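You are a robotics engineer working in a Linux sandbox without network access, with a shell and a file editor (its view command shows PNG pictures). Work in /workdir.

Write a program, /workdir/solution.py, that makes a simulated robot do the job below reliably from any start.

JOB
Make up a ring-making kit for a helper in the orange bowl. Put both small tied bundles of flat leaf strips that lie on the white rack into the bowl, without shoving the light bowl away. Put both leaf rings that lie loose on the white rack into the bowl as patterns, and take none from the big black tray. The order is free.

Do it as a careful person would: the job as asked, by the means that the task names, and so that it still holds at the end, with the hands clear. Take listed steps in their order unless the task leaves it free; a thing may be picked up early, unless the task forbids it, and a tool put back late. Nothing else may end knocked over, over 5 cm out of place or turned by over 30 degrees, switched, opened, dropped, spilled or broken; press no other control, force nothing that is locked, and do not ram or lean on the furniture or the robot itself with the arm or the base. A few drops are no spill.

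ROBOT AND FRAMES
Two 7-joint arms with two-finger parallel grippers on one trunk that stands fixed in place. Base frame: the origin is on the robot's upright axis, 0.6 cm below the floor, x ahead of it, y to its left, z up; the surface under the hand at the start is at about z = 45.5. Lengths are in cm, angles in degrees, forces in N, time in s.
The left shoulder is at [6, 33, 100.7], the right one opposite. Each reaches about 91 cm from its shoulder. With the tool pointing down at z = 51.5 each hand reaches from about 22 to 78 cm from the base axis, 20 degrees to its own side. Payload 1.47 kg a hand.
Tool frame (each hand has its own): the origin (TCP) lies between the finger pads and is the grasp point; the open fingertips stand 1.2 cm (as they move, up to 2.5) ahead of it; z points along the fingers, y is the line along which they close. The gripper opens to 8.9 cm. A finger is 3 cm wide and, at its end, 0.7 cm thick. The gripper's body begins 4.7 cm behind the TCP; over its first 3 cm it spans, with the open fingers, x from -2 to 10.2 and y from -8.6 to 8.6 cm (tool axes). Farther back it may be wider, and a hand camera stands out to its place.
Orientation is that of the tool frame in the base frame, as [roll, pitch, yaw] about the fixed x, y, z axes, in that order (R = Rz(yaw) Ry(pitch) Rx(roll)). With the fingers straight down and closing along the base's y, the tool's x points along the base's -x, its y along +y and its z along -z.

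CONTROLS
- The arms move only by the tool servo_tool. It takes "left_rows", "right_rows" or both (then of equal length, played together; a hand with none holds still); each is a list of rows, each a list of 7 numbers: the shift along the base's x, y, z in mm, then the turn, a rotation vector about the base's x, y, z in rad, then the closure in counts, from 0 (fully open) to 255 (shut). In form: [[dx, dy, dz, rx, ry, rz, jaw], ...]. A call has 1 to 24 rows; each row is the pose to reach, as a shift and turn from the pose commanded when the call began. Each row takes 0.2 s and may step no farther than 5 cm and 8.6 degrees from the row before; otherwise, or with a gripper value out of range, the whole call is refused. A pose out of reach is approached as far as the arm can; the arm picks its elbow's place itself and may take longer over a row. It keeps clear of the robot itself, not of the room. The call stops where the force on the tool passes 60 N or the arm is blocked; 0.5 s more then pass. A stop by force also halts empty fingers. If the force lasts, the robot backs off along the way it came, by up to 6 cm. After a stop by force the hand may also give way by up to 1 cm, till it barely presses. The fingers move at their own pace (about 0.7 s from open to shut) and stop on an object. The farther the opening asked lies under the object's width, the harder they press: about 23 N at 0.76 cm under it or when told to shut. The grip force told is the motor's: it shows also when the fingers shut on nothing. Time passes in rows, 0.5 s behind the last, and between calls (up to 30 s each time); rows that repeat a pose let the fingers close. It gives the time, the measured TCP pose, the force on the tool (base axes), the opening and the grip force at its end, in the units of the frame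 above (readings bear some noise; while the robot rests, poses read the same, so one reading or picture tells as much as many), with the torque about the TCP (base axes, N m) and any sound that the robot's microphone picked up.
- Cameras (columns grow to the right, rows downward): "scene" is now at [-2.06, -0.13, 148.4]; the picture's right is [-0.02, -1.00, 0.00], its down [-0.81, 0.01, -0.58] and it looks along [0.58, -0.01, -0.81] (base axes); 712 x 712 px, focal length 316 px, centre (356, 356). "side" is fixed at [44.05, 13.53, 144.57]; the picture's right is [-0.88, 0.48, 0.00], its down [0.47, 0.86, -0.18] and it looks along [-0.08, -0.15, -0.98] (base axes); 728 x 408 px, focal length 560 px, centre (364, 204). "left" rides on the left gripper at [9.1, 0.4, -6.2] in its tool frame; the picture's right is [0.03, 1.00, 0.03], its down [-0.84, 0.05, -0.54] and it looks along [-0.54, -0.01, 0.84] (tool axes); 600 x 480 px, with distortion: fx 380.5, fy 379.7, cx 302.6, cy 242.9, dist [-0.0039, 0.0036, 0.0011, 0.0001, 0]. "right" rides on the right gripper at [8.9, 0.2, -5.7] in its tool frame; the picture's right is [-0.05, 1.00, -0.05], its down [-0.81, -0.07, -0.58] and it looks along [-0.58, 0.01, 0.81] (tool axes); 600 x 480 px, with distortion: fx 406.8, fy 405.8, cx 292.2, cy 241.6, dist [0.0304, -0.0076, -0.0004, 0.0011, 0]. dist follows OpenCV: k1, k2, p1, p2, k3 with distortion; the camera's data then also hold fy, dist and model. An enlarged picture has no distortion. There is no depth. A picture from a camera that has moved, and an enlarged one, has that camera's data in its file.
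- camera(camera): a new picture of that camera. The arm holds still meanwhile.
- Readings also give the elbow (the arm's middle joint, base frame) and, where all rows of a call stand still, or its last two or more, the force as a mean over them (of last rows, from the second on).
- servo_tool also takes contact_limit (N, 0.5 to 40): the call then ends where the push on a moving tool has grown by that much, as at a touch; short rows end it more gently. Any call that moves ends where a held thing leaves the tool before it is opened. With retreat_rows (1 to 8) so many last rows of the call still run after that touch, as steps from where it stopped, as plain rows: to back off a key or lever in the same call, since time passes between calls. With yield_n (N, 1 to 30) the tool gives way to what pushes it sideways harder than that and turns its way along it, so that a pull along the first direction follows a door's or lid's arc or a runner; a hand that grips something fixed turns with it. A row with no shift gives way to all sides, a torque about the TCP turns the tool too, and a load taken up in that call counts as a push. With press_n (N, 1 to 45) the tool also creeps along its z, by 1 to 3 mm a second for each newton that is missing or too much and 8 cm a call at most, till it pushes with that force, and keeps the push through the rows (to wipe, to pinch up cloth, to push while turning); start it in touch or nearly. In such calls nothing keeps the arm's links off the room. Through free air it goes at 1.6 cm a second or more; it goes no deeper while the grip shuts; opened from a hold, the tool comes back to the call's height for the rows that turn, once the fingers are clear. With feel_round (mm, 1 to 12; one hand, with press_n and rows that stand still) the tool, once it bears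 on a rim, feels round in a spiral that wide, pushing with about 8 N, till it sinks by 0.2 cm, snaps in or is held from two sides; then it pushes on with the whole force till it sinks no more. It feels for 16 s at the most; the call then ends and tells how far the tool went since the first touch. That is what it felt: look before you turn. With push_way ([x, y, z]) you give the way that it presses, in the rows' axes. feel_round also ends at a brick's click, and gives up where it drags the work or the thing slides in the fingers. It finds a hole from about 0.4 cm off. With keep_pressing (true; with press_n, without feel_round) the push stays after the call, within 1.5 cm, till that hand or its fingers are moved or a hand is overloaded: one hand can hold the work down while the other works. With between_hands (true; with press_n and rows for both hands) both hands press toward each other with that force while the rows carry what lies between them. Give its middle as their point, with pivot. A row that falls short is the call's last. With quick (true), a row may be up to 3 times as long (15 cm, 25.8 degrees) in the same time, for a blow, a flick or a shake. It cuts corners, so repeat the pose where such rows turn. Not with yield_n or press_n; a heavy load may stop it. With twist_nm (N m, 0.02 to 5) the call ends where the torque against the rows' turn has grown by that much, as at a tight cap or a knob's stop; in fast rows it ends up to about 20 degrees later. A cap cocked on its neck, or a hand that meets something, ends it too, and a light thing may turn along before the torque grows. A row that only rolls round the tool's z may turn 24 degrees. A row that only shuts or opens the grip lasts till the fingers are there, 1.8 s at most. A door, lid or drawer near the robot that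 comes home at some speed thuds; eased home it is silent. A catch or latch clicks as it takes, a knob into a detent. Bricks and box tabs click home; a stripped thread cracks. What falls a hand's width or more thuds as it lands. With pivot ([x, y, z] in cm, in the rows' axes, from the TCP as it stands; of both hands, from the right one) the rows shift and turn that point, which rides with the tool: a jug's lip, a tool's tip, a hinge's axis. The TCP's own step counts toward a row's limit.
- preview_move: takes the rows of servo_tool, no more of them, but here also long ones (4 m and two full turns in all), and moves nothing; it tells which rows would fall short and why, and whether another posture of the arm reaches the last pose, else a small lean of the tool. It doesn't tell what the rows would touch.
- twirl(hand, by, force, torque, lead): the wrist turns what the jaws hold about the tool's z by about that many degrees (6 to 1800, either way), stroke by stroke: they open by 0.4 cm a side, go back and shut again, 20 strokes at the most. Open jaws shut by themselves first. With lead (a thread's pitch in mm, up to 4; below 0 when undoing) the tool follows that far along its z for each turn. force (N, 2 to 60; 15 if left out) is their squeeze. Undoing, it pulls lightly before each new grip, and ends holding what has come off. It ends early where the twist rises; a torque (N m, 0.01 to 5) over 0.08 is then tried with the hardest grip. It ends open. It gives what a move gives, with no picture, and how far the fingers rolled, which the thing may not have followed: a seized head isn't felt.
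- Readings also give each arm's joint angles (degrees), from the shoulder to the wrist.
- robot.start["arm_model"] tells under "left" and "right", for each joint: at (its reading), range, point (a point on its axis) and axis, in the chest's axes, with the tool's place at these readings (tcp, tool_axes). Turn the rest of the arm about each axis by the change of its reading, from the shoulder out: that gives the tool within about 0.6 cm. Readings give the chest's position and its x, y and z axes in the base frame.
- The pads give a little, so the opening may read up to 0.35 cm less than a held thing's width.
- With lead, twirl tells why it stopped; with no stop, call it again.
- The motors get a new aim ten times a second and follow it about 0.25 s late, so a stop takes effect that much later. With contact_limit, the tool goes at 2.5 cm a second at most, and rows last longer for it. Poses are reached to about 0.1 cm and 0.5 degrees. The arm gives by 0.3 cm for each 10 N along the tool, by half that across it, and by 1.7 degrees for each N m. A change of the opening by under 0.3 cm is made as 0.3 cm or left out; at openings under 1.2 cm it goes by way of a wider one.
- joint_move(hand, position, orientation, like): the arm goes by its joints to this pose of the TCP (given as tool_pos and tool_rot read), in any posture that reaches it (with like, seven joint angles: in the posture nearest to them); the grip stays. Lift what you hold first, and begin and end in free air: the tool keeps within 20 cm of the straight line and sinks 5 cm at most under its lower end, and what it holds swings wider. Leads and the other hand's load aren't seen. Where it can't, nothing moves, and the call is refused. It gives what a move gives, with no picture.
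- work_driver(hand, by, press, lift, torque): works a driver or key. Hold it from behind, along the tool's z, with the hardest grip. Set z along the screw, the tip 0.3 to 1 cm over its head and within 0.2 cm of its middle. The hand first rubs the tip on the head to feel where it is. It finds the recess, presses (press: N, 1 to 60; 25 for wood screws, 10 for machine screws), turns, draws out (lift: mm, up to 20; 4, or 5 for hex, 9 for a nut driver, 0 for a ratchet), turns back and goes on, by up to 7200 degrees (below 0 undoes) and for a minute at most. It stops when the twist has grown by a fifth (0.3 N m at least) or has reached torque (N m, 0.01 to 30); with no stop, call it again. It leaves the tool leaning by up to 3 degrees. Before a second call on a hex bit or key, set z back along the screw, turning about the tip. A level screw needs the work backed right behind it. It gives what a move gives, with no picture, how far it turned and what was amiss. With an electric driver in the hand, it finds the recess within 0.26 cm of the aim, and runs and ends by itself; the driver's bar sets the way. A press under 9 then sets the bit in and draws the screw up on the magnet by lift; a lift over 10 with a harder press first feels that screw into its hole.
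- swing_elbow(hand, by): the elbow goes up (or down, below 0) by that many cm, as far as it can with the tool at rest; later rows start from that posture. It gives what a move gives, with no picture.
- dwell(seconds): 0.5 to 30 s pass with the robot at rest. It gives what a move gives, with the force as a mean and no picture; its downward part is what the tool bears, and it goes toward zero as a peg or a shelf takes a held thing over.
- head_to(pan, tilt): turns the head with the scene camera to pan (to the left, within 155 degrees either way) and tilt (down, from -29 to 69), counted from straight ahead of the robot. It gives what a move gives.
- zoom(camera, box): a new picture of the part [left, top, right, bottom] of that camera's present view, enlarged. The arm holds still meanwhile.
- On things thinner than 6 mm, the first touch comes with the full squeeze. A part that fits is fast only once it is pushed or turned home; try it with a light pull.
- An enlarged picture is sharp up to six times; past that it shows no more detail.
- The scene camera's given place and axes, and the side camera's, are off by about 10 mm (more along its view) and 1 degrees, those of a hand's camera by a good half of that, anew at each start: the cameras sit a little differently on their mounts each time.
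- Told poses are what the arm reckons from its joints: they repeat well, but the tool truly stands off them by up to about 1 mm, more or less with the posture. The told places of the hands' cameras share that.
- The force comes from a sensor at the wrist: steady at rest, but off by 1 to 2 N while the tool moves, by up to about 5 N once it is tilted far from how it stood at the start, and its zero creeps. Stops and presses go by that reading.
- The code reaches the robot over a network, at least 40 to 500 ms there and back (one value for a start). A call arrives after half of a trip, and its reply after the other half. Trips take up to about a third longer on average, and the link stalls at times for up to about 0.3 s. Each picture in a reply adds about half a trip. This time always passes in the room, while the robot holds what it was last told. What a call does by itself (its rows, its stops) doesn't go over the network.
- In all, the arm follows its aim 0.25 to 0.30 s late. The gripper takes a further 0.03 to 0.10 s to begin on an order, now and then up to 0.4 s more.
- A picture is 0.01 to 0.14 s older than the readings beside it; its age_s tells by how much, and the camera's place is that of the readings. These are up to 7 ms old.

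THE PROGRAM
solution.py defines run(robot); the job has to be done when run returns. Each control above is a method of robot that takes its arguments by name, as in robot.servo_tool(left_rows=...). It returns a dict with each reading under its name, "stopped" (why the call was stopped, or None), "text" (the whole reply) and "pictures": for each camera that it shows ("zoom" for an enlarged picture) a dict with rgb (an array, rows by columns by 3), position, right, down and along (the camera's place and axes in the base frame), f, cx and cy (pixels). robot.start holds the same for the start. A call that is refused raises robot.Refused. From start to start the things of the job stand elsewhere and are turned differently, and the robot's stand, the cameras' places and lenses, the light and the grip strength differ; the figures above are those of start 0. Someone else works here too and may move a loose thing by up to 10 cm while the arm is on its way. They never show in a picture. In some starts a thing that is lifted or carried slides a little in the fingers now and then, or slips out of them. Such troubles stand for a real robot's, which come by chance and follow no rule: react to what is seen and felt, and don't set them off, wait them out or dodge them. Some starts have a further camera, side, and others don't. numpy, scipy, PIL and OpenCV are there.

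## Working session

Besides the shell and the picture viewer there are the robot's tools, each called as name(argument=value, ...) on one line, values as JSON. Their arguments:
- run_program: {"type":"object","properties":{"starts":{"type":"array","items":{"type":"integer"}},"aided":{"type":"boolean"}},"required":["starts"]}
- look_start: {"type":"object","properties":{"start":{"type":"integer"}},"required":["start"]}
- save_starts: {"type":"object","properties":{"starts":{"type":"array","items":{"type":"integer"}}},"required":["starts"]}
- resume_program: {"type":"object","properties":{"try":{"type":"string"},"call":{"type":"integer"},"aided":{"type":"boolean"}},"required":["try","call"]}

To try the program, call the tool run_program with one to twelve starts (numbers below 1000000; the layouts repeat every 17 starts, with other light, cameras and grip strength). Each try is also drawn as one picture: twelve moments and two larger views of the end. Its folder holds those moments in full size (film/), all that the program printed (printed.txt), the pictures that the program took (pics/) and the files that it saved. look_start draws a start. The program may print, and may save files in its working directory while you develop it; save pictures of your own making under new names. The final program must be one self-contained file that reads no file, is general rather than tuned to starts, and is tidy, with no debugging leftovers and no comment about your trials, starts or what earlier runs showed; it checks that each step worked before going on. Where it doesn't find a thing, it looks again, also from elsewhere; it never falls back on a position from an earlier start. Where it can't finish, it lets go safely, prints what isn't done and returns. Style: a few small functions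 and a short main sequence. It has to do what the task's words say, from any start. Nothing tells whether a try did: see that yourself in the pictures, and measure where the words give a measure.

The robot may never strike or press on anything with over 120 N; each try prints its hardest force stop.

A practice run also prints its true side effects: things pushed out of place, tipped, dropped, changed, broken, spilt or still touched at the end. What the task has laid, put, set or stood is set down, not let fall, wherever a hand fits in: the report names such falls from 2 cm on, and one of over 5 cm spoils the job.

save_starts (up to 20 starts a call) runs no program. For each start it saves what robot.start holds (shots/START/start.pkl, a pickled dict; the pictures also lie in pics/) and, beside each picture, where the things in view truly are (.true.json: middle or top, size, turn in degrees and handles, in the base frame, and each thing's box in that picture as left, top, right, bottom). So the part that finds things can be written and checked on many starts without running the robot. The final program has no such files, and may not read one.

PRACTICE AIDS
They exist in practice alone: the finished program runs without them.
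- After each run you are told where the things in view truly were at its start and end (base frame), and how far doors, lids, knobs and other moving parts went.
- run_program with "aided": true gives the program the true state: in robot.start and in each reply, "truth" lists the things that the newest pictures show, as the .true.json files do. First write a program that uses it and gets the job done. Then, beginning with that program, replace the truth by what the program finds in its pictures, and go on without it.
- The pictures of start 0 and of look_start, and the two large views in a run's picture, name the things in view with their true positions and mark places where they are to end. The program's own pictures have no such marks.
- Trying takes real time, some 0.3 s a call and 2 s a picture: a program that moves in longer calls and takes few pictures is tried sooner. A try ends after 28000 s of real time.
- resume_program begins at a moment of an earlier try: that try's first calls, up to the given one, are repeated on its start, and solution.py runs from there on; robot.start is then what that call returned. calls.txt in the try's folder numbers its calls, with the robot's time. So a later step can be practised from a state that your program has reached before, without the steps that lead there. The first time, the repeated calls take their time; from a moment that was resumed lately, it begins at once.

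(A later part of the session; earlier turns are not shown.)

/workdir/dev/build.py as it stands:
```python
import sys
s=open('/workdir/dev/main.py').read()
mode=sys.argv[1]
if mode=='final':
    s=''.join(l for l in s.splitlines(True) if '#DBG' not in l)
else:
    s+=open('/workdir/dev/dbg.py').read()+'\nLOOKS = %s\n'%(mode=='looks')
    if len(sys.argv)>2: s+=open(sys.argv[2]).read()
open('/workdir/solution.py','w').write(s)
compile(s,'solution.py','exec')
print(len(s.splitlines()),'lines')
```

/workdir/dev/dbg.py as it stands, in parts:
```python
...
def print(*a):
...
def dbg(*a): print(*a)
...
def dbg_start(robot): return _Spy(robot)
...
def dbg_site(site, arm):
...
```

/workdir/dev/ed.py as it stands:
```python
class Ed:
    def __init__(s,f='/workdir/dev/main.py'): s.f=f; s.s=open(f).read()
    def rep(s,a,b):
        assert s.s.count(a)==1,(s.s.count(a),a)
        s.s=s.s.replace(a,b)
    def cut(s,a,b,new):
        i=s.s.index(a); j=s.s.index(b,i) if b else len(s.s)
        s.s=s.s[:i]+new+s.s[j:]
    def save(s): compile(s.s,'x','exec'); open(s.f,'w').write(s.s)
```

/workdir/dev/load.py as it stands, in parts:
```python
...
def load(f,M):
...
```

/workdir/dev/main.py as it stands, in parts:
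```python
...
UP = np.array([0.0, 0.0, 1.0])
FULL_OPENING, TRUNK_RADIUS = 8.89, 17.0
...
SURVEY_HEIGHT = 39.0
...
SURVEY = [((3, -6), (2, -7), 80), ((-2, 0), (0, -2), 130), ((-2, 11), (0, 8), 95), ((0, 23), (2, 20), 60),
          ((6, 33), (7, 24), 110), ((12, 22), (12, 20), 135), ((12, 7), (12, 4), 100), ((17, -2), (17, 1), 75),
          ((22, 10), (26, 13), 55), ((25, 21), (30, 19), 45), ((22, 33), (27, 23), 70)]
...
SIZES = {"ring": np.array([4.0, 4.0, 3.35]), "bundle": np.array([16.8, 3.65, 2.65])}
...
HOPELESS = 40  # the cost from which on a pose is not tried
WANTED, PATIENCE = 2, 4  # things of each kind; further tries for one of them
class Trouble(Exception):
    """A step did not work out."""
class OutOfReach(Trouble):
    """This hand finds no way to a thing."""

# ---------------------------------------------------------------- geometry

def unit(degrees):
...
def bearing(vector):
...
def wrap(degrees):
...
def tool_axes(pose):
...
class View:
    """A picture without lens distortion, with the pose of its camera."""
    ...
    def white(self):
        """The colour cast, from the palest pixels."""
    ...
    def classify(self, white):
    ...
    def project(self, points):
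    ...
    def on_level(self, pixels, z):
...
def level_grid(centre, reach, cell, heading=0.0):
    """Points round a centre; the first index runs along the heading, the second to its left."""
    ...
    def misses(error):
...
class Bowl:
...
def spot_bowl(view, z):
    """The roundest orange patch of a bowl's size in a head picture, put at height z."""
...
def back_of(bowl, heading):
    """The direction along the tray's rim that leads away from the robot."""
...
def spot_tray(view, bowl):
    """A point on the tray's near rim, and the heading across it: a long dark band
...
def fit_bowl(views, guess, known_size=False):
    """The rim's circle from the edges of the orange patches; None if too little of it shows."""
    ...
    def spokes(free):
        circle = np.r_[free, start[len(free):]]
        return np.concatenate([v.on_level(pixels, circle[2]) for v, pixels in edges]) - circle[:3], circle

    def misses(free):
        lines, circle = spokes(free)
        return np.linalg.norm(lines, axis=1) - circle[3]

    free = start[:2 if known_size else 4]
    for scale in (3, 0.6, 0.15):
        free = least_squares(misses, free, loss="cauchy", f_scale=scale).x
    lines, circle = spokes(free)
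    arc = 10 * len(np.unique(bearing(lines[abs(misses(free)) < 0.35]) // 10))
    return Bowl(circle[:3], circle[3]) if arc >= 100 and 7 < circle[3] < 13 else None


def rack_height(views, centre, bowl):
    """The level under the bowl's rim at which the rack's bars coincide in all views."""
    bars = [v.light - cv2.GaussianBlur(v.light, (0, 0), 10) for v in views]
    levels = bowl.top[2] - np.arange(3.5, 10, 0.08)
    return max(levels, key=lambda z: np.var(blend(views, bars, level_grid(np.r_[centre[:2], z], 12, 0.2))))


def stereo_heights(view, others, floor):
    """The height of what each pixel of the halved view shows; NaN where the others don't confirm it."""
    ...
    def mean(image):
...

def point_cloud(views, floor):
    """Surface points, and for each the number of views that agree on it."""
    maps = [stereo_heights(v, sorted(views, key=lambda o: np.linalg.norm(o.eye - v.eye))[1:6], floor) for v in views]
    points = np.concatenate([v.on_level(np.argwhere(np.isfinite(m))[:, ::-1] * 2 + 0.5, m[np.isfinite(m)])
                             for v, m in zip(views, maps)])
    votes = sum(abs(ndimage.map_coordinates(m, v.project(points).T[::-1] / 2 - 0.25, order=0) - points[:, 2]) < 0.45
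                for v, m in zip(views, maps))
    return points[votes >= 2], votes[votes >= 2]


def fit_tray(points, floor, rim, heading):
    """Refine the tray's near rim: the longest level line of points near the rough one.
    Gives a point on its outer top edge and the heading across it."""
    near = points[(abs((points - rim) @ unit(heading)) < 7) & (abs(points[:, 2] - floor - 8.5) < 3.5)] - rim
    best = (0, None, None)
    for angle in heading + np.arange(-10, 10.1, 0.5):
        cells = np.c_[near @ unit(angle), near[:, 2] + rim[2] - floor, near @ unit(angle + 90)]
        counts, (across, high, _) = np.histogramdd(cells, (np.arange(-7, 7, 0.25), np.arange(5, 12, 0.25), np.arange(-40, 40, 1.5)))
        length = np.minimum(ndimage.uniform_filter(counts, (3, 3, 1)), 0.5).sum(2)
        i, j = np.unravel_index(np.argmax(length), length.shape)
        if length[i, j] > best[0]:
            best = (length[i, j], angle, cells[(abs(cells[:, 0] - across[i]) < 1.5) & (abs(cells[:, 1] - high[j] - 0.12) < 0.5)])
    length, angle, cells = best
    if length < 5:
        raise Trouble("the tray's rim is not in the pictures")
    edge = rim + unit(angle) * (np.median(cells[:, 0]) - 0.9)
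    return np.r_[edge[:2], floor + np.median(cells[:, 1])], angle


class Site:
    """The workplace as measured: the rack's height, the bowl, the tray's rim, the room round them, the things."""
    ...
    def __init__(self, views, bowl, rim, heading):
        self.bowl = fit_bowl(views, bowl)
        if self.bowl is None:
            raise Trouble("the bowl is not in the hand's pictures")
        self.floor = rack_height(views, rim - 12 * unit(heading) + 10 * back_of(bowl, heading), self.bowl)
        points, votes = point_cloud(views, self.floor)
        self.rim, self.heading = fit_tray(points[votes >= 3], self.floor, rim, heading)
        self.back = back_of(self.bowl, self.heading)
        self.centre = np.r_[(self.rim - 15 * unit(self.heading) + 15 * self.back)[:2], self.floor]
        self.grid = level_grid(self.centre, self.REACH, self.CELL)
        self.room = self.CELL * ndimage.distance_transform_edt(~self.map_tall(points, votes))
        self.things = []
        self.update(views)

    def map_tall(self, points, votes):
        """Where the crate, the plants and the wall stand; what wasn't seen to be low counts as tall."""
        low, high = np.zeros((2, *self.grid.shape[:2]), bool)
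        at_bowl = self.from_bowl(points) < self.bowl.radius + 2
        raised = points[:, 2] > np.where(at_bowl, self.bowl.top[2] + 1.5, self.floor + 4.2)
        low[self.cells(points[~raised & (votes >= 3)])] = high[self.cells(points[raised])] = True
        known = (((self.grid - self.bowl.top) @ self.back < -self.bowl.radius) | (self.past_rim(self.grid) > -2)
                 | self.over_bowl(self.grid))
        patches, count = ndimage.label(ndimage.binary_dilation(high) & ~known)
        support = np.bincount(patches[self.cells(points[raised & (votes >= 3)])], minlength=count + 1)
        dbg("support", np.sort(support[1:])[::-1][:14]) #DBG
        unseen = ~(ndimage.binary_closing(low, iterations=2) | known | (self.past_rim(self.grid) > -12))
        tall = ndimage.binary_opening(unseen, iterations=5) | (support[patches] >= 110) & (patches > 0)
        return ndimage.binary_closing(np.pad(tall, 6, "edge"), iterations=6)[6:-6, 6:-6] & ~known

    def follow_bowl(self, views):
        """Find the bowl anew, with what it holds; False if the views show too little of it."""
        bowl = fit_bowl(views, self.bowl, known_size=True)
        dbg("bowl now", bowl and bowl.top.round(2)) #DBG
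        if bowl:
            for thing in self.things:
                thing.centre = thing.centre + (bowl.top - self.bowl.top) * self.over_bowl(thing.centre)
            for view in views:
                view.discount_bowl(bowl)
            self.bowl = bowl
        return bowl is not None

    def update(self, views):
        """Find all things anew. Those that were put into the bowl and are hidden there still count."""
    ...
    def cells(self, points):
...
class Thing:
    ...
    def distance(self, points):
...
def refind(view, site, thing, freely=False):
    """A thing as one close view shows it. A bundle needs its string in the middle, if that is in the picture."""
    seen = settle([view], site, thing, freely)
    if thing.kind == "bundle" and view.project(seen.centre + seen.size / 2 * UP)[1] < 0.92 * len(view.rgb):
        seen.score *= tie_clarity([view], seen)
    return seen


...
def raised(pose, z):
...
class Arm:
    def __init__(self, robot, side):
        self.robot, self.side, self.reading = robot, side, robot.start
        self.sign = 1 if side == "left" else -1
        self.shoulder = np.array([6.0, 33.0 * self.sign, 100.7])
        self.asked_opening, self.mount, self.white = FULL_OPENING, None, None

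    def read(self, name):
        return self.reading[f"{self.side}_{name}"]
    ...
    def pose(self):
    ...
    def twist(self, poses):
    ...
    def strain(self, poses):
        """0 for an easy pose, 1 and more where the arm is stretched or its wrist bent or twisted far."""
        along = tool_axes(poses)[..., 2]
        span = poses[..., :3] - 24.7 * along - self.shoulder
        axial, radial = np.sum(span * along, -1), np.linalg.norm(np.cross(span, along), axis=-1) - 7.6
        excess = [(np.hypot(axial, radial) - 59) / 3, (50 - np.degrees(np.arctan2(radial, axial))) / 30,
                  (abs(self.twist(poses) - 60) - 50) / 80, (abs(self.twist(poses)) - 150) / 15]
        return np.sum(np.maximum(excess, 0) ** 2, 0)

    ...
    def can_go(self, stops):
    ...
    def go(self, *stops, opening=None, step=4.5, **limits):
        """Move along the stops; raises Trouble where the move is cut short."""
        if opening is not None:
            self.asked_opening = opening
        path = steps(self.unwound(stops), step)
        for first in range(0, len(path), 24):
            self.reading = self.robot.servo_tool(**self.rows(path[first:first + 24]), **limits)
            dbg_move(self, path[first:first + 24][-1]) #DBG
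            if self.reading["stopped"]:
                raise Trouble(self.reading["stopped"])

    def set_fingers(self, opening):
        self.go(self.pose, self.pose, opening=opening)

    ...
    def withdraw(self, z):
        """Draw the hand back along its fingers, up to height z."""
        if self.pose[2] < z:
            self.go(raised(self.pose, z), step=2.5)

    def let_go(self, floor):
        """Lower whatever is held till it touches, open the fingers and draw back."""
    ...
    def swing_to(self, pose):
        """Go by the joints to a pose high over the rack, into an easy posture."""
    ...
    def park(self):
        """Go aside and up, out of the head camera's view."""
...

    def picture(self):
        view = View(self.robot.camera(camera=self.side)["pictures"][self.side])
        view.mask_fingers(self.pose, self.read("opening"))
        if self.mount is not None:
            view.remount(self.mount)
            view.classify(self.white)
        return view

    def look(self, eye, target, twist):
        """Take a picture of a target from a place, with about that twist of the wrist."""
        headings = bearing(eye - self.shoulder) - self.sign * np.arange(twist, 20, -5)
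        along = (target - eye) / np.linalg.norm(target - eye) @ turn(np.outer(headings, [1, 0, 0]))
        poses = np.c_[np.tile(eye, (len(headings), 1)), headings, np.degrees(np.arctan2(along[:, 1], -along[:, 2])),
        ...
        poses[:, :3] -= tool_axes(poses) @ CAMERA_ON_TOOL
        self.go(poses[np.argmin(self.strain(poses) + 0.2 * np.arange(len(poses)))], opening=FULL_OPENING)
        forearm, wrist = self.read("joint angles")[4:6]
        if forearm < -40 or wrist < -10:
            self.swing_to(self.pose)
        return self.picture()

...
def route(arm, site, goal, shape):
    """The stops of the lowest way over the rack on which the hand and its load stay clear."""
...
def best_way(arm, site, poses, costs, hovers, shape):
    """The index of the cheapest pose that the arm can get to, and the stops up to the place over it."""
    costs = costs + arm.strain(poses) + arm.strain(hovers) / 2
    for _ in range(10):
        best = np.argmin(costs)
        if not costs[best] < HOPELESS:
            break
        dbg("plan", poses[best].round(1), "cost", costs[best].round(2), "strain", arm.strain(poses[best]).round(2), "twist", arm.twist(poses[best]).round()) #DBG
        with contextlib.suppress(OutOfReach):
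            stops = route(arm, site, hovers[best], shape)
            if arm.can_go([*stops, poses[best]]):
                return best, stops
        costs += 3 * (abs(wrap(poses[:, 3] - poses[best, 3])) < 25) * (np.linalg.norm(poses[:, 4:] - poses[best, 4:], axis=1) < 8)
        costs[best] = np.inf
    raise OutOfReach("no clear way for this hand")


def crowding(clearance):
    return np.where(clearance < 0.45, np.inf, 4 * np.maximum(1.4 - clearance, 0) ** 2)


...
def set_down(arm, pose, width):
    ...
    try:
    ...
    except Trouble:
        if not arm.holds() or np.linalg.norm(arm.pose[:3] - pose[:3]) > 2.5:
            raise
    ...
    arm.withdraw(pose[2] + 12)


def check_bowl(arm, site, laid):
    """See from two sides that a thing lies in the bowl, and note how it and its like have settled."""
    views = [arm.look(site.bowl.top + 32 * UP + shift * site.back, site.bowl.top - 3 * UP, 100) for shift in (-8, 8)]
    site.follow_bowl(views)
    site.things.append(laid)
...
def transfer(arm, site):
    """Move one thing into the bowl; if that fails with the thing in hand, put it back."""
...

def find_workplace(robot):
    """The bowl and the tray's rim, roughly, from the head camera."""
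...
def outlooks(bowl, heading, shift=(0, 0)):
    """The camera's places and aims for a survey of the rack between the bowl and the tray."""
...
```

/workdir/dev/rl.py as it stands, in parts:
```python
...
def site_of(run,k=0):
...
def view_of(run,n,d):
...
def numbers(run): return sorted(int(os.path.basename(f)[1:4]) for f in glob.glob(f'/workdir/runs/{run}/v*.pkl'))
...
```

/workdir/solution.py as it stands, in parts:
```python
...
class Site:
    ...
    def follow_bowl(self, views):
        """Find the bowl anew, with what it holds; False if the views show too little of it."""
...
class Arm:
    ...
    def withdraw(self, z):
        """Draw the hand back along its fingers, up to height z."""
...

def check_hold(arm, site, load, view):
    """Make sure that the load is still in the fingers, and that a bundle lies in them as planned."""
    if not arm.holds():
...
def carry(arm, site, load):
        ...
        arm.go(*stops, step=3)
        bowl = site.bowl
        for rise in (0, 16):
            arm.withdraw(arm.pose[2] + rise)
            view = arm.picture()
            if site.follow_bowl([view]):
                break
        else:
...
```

```bash
cd /workdir/dev; cp main.py main_v4.py; python3 - <<'EOF'
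from ed import Ed
e=Ed()
e.rep('''# ---------------------------------------------------------------- geometry''','''class FellShort(Trouble):
    """The arm did not get where it was sent."""


# ---------------------------------------------------------------- geometry''')
# bowl
e.cut('''    free = start[:2 if known_size else 4]''','''def rack_height(''','''    def arc(free):
        return 10 * len(np.unique(bearing(spokes(free)[0][abs(misses(free)) < 0.35]) // 10))

    free = start[:2 if known_size else 4]
    for scale in (3, 0.6, 0.15):
        free = least_squares(misses, free, loss="cauchy", f_scale=scale).x
    circle = spokes(free)[1]
    if arc(free) >= 100 and 7 < circle[3] < 13:
        return Bowl(circle[:3], circle[3])
    return guess if known_size and arc(start) >= 60 else None


''')
# cloud
e.cut('def point_cloud(','def fit_tray(','''def point_cloud(views, floor):
    """Surface points, and for each the number of views that agree on it and its greenness."""
    maps = [stereo_heights(v, sorted(views, key=lambda o: np.linalg.norm(o.eye - v.eye))[1:6], floor) for v in views]
    points = np.concatenate([v.on_level(np.argwhere(np.isfinite(m))[:, ::-1] * 2 + 0.5, m[np.isfinite(m)])
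                             for v, m in zip(views, maps)])
    greenness = np.concatenate([v.greenness[::2, ::2][np.isfinite(m)] for v, m in zip(views, maps)])
    votes = sum(abs(ndimage.map_coordinates(m, v.project(points).T[::-1] / 2 - 0.25, order=0) - points[:, 2]) < 0.45
                for v, m in zip(views, maps))
    return points[votes >= 2], votes[votes >= 2], greenness[votes >= 2]


''')
e.cut('''        self.bowl = fit_bowl(views, bowl)
''','''    def map_tall(''','''        self.bowl, self.rim, self.heading, self.things = fit_bowl(views, bowl), rim, heading, []
        if self.bowl is None:
            raise Trouble("the bowl is not in the hand's pictures")
        self.measure(views)
        self.update(views)

    @property
    def back(self):
        return back_of(self.bowl, self.heading)

    def measure(self, views):
        self.floor = rack_height(views, self.rim - 12 * unit(self.heading) + 10 * self.back, self.bowl)
        points, votes, greenness = point_cloud(views, self.floor)
        self.rim, self.heading = fit_tray(points[(votes >= 3) & (greenness < 0.04)], self.floor, self.rim, self.heading)
        self.centre = np.r_[(self.rim - 15 * unit(self.heading) + 15 * self.back)[:2], self.floor]
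        self.grid = level_grid(self.centre, self.REACH, self.CELL)
        self.room = self.CELL * ndimage.distance_transform_edt(~self.map_tall(points, votes))

''')
e.rep('''        low[self.cells(points[~raised''','''        for thing in self.things:
            raised &= thing.distance(points) > 2
        low[self.cells(points[~raised''')
e.rep('view.project(seen.centre + seen.size / 2 * UP)[1]','view.project(thing.centre + thing.size / 2 * UP)[1]')
# arm
e.rep('''        self.asked_opening, self.mount, self.white = FULL_OPENING, None, None
''','''        self.asked_opening, self.mount, self.white = FULL_OPENING, None, None
        self.tried = []  # the poses chosen since a thing last got into the bowl
''')
e.cut('''        """0 for an easy pose''','''        return np.sum(np.maximum(excess''','''        """0 for an easy pose, 1 and more where the arm is stretched or cramped, or its wrist bent or twisted far."""
        along = tool_axes(poses)[..., 2]
        wrist = poses[..., :3] - 24.7 * along
        span = wrist - self.shoulder
        axial, radial = np.sum(span * along, -1), np.linalg.norm(np.cross(span, along), axis=-1) - 7.6
        excess = [(np.hypot(axial, radial) - 59) / 3, (33 - np.linalg.norm(wrist[..., :2], axis=-1)) / 5,
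                  (50 - np.degrees(np.arctan2(radial, axial))) / 30,
                  (abs(self.twist(poses) - 60) - 50) / 80, (abs(self.twist(poses)) - 150) / 15]
''')
e.rep('''                raise Trouble(self.reading["stopped"])
''','''                raise Trouble(self.reading["stopped"])
        if np.any(abs(wrap(self.pose - path[-1])) > [1.2, 1.2, 1.2, 8, 8, 8]):
            raise FellShort(f"the {self.side} arm fell short of its goal")
''')
e.rep('''        """Draw the hand back along its fingers, up to height z."""
        if self.pose[2] < z:
            self.go(raised(self.pose, z), step=2.5)
''','''        """Draw the hand back along its fingers, as far as it can toward height z."""
        if self.pose[2] < z:
            with contextlib.suppress(FellShort):
                self.go(raised(self.pose, z), step=2.5)
''')
e.rep('''    def picture(self):
''','''    def picture(self):
        self.reading = self.robot.dwell(seconds=0.8)  # lets the arm come to rest
''')
e.rep('''        self.go(poses[np.argmin(self.strain(poses) + 0.2 * np.arange(len(poses)))], opening=FULL_OPENING)
        forearm, wrist = self.read("joint angles")[4:6]
        if forearm < -40 or wrist < -10:
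            self.swing_to(self.pose)
''','''        pose = poses[np.argmin(self.strain(poses) + 0.2 * np.arange(len(poses)))]
        with contextlib.suppress(Trouble):
            self.go(pose, opening=FULL_OPENING)
        forearm, wrist = self.read("joint angles")[4:6]
        if forearm < -40 or wrist < -10 or np.linalg.norm(self.pose[:3] - pose[:3]) > 3:
            self.swing_to(pose)
''')
e.cut('''    """The index of the cheapest pose''','''    raise OutOfReach("no clear way for this hand")''','''    """The index of the cheapest pose that the arm can get to, and the stops up to the place over it.
    Poses like those that were tried in vain cost more."""
    def like(pose):
        return 3 * np.all(abs(wrap(poses - pose)) < [3, 3, 3, 25, 8, 8], axis=1)

    costs = costs + arm.strain(poses) + arm.strain(hovers) / 2 + sum(map(like, arm.tried))
    for _ in range(12):
        best = np.argmin(costs)
        if not costs[best] < HOPELESS:
            break
        dbg("plan", poses[best].round(1), "cost", costs[best].round(2), "strain", arm.strain(poses[best]).round(2), "twist", arm.twist(poses[best]).round()) #DBG
        with contextlib.suppress(OutOfReach):
            stops = route(arm, site, hovers[best], shape)
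            if arm.can_go([*stops, poses[best]]):
                arm.tried.append(poses[best])
                return best, stops
        costs += like(poses[best])
        costs[best] = np.inf
''')
e.rep('np.linalg.norm(arm.pose[:3] - pose[:3]) > 2.5:','np.linalg.norm(arm.pose[:3] - pose[:3]) > 2:')
e.rep('''    check_bowl(arm, site, laid)

''','''    check_bowl(arm, site, laid)
    arm.tried.clear()

''')
s=e.s[e.s.index('def find_workplace('):]
e.rep(s,'''def outlooks(bowl, heading, attempt):
    """The camera's places and aims for a survey of the rack between the bowl and the tray; each attempt has its own."""
    ways, foot = np.array([back_of(bowl, heading), unit(heading)]), bowl.top - 0.65 * bowl.radius * UP
    over = foot + SURVEY_HEIGHT * UP + 3 * unit(137 * attempt) * (attempt > 0)
    return [(over + eye @ ways, foot + aim @ ways, twist) for eye, aim, twist in SURVEY]


def find_workplace(robot, arms):
    """Spot the bowl and the tray with the head camera, then survey the rack with the nearer hand, which goes first."""
    for attempt, pan in enumerate((None, 0, 35, -35, 70, -70)):
        for arm in arms:
            arm.park()
        if pan is not None:
            robot.head_to(pan=pan, tilt=60)
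        view = View(robot.camera(camera="scene")["pictures"]["scene"])
        view.classify(view.white())
        bowl = spot_bowl(view, 49)
        if bowl:
            rim, heading = spot_tray(view, bowl)
            survey = outlooks(bowl, heading, attempt)
            arms.sort(key=lambda arm: max(np.linalg.norm(aim - arm.shoulder) for _, aim, _ in survey[-2:]))
            with contextlib.suppress(Trouble):
                return Site(arms[0].survey(survey), bowl, rim, heading)
    raise Trouble("the orange bowl and the black tray are not in sight")


def fill_bowl(arms, site):
    """Move the things one by one. After any trouble, survey anew; where one hand finds no way, try the other."""
    bowl, setbacks = site.bowl, []
    dbg_site(site, arms[0]) #DBG
    while site.missing():
        try:
            transfer(arms[0], site)
        except Trouble as trouble:
            setbacks.append(site.missing())
            if setbacks.count(setbacks[-1]) > PATIENCE:
                raise
            print("Looking again:", trouble)
            arms[0].let_go(site.floor)
            stuck = isinstance(trouble, OutOfReach)
            if stuck and np.linalg.norm(site.bowl.top - arms[1].shoulder) < 86:
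                arms[0].park()
                arms.reverse()
            views = arms[0].survey(outlooks(bowl, site.heading, len(setbacks)))
            site.update(views)
            if stuck:
                site.measure(views)
            dbg_site(site, arms[0]) #DBG


def run(robot):
    robot = dbg_start(robot) #DBG
    arms, site = [Arm(robot, "left"), Arm(robot, "right")], None
    try:
        site = find_workplace(robot, arms)
        fill_bowl(arms, site)
    except (Trouble, robot.Refused) as trouble:
        print("Stopping:", trouble)
        with contextlib.suppress(Trouble, robot.Refused):
            if site:
                arms[0].let_go(site.floor)
    missing = site.missing() if site else WANTED * list(SIZES)
    print(f"Not in the bowl: {', '.join(missing)}." if missing else "Both rings and both bundles are in the bowl.")
''')
e.save()
EOF
cat > remeasure.py <<'EOF'
"""Re-run the site measurement on recorded surveys."""
from rl import *; import re,sys,time
from multiprocessing import Pool
cv2.setNumThreads(1); M.dbg=lambda *a:0
def one(run):
    s,d=site_of(run); ns=numbers(run)
    sc=M.View(pickle.load(open(f'/workdir/runs/{run}/v{ns[0]:03d}.pkl','rb'))['pictures']['scene']); sc.classify(sc.white())
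    b=M.spot_bowl(sc,49); rim,h=M.spot_tray(sc,b); V=[view_of(run,n,d) for n in ns[1:12]]
    p,v,g=M.point_cloud(V,s.floor); r,hh=M.fit_tray(p[(v>=3)&(g<.04)],s.floor,rim,h)
    a=(p-r)@M.unit(hh); on=(v>=3)&(a>0)&(a<1.6)&(abs(p[:,2]-r[2])<.4); pile=(v>=3)&(a>3)&(a<8)&(p[:,2]>s.floor+5)
    return f'{run} rough {h} {(rim-r)@M.unit(hh):.1f} old {s.rim.round(1)} {s.heading} new {r.round(1)} {hh} h {r[2]-s.floor:.1f} rim pts {on.sum()} grey {np.mean(g[on]<.04):.2f} pile {pile.sum()} grey {np.mean(g[pile]<.04):.2f}'
if __name__=='__main__':
    for r in Pool(2).imap(one,[r for r in sorted(os.listdir('/workdir/runs')) if r.startswith(tuple(sys.argv[1:]))]): print(r,flush=True)
EOF
OMP_NUM_THREADS=1 timeout 570 python3 remeasure.py 014 016 022; python3 - <<'EOF'
from rl import *
s,d=site_of('022_start34')
for n in (146,148):
    v=view_of('022_start34',n,d); print([ (sh,(lambda b:b and (b.top-s.bowl.top).round(1)[:2].tolist())(M.fit_bowl([v],M.Bowl(s.bowl.top+[*sh,0],s.bowl.radius),True))) for sh in ((0,0),(.3,0),(0,.3),(-.3,0),(1,0),(0,1),(1,1),(-1,1),(-1,-1),(2,2))])
EOF
```

```text
014_start21 rough 268 1.3 old [ 34.6 -16.1  47.2] 265.0 new [ 34.6 -16.1  47.2] 265.0 h 7.3 rim pts 4395 grey 0.96 pile 13295 grey 0.01
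014_start22 rough 270 -3.3 old [ 36.9 -12.5  44.8] 270.0 new [ 36.9 -12.5  44.8] 270.0 h 6.8 rim pts 3873 grey 0.96 pile 12749 grey 0.01
014_start23 rough 270 1.8 old [ 36.  -13.   47.5] 269.0 new [ 36.  -12.9  47.5] 269.0 h 7.1 rim pts 5864 grey 0.94 pile 14420 grey 0.01
014_start25 rough 276 -0.1 old [41.4 -5.9 47.7] 274.0 new [41.4 -5.8 47.7] 274.0 h 7.3 rim pts 3016 grey 0.96 pile 10886 grey 0.01
014_start27 rough 352 0.8 old [68.4 31.8 51.9] 356.5 new [68.4 31.8 51.9] 356.5 h 8.1 rim pts 4927 grey 0.95 pile 13826 grey 0.01
014_start30 rough 266 2.1 old [ 34.  -20.8  52.6] 264.0 new [ 34.  -20.8  52.6] 264.0 h 8.3 rim pts 4048 grey 0.99 pile 11289 grey 0.01
016_start17 rough 270 2.1 old [38.7 -9.  53.6] 266.0 new [38.7 -9.  53.6] 266.0 h 8.1 rim pts 2686 grey 0.97 pile 2541 grey 0.00
016_start18 rough 272 1.7 old [ 35.8 -14.7  52.2] 269.5 new [ 35.8 -14.7  52.2] 269.5 h 8.1 rim pts 4136 grey 0.99 pile 8625 grey 0.02
016_start19 rough 272 -1.0 old [ 40.5 -16.   51.2] 270.0 new [ 40.5 -16.   51.2] 270.0 h 7.8 rim pts 4733 grey 0.99 pile 12720 grey 0.01
016_start20 rough 272 0.1 old [37.6 -6.5 51.1] 270.0 new [37.6 -6.5 51.1] 270.0 h 8.1 rim pts 2977 grey 0.99 pile 2870 grey 0.01
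016_start26 rough 270 1.6 old [ 39.8 -11.8  51.5] 269.0 new [ 39.8 -11.8  51.5] 269.0 h 7.8 rim pts 5565 grey 0.99 pile 8835 grey 0.01
016_start28 rough 264 -1.3 old [ 34.5 -12.1  50.8] 265.0 new [ 34.5 -12.2  50.8] 265.5 h 7.8 rim pts 3632 grey 0.98 pile 14480 grey 0.01
016_start29 rough 268 2.4 old [ 37.6 -17.3  52.5] 267.5 new [ 37.6 -17.2  52.5] 267.5 h 8.1 rim pts 3643 grey 0.99 pile 12249 grey 0.01
016_start31 rough 272 2.7 old [ 35.9 -14.5  53.3] 273.0 new [ 35.9 -14.5  53.3] 273.0 h 8.1 rim pts 5692 grey 0.98 pile 16199 grey 0.02
016_start32 rough 264 3.2 old [ 38.2 -21.9  52.8] 262.0 new [ 38.2 -21.9  52.8] 262.0 h 8.1 rim pts 5942 grey 0.99 pile 14355 grey 0.01
016_start33 rough 268 2.1 old [ 35.2 -16.7  52.5] 267.0 new [ 35.2 -16.6  52.5] 267.0 h 8.1 rim pts 3696 grey 0.98 pile 12054 grey 0.00
022_start18 rough 272 1.6 old [ 35.8 -14.8  52.1] 270.0 new [ 35.8 -14.8  52.1] 270.0 h 8.1 rim pts 3626 grey 1.00 pile 8270 grey 0.01
022_start19 rough 272 -1.1 old [ 41.1 -19.8  50.2] 276.5 new [ 40.5 -16.1  51.2] 270.5 h 8.1 rim pts 1411 grey 1.00 pile 11559 grey 0.01
022_start26 rough 270 1.3 old [ 39.8 -12.   51.6] 269.5 new [ 39.8 -12.   51.6] 269.5 h 7.8 rim pts 5725 grey 0.99 pile 10038 grey 0.01
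022_start34 rough 270 2.4 old [42.9 -9.6 53.6] 268.5 new [42.9 -9.6 53.6] 268.5 h 8.3 rim pts 1745 grey 1.00 pile 4428 grey 0.02
[((0, 0), [0.0, 0.0]), ((0.3, 0), [0.3, 0.0]), ((0, 0.3), None), ((-0.3, 0), [-0.3, 0.0]), ((1, 0), None), ((0, 1), None), ((1, 1), None), ((-1, 1), None), ((-1, -1), None), ((2, 2), None)]
[((0, 0), [0.0, 0.0]), ((0.3, 0), [0.3, 0.0]), ((0, 0.3), [0.0, 0.3]), ((-0.3, 0), [-0.3, 0.0]), ((1, 0), None), ((0, 1), None), ((1, 1), None), ((-1, 1), None), ((-1, -1), None), ((2, 2), None)]
```

```bash
cd /workdir/dev; python3 - <<'EOF'
from ed import Ed
e=Ed()
e.cut('def fill_bowl(','def run(robot):','''def look_again(arms, site, survey, stuck):
    """Free the hand and find the things anew. If it was stuck, change hands if possible and measure the room anew too."""
    arms[0].let_go(site.floor)
    if stuck and np.linalg.norm(site.bowl.top - arms[1].shoulder) < 86:
        arms[0].park()
        arms.reverse()
    views = arms[0].survey(survey)
    if stuck:
        site.measure(views)
    site.update(views)
    dbg_site(site, arms[0]) #DBG


def fill_bowl(arms, site):
    """Move the things one by one, and look again after any trouble."""
    bowl, setbacks, pending = site.bowl, [], None
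    dbg_site(site, arms[0]) #DBG
    while site.missing():
        try:
            if pending:
                look_again(arms, site, outlooks(bowl, site.heading, len(setbacks)), isinstance(pending, OutOfReach))
            else:
                transfer(arms[0], site)
            pending = None
        except Trouble as trouble:
            setbacks.append(site.missing())
            if setbacks.count(setbacks[-1]) > PATIENCE:
                raise
            print("Looking again:", trouble)
            pending = trouble


''')
e.rep('''        bowl = site.bowl
        for rise in (0, 16):
            arm.withdraw(arm.pose[2] + rise)
            view = arm.picture()
            if site.follow_bowl([view]):
''','''        bowl, views = site.bowl, []
        for rise in (0, 16):
            arm.withdraw(arm.pose[2] + rise)
            views.append(arm.picture())
            if site.follow_bowl(views):
''')
e.rep('check_hold(arm, site, load, view)\n        shift','check_hold(arm, site, load, views[-1])\n        shift')
e.save()
EOF
cd ..; python3 dev/build.py looks; python3 -m pyflakes solution.py 2>&1 | head; python3 -c "import solution"
```

```text
1230 lines
python3.13: No module named pyflakes
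```

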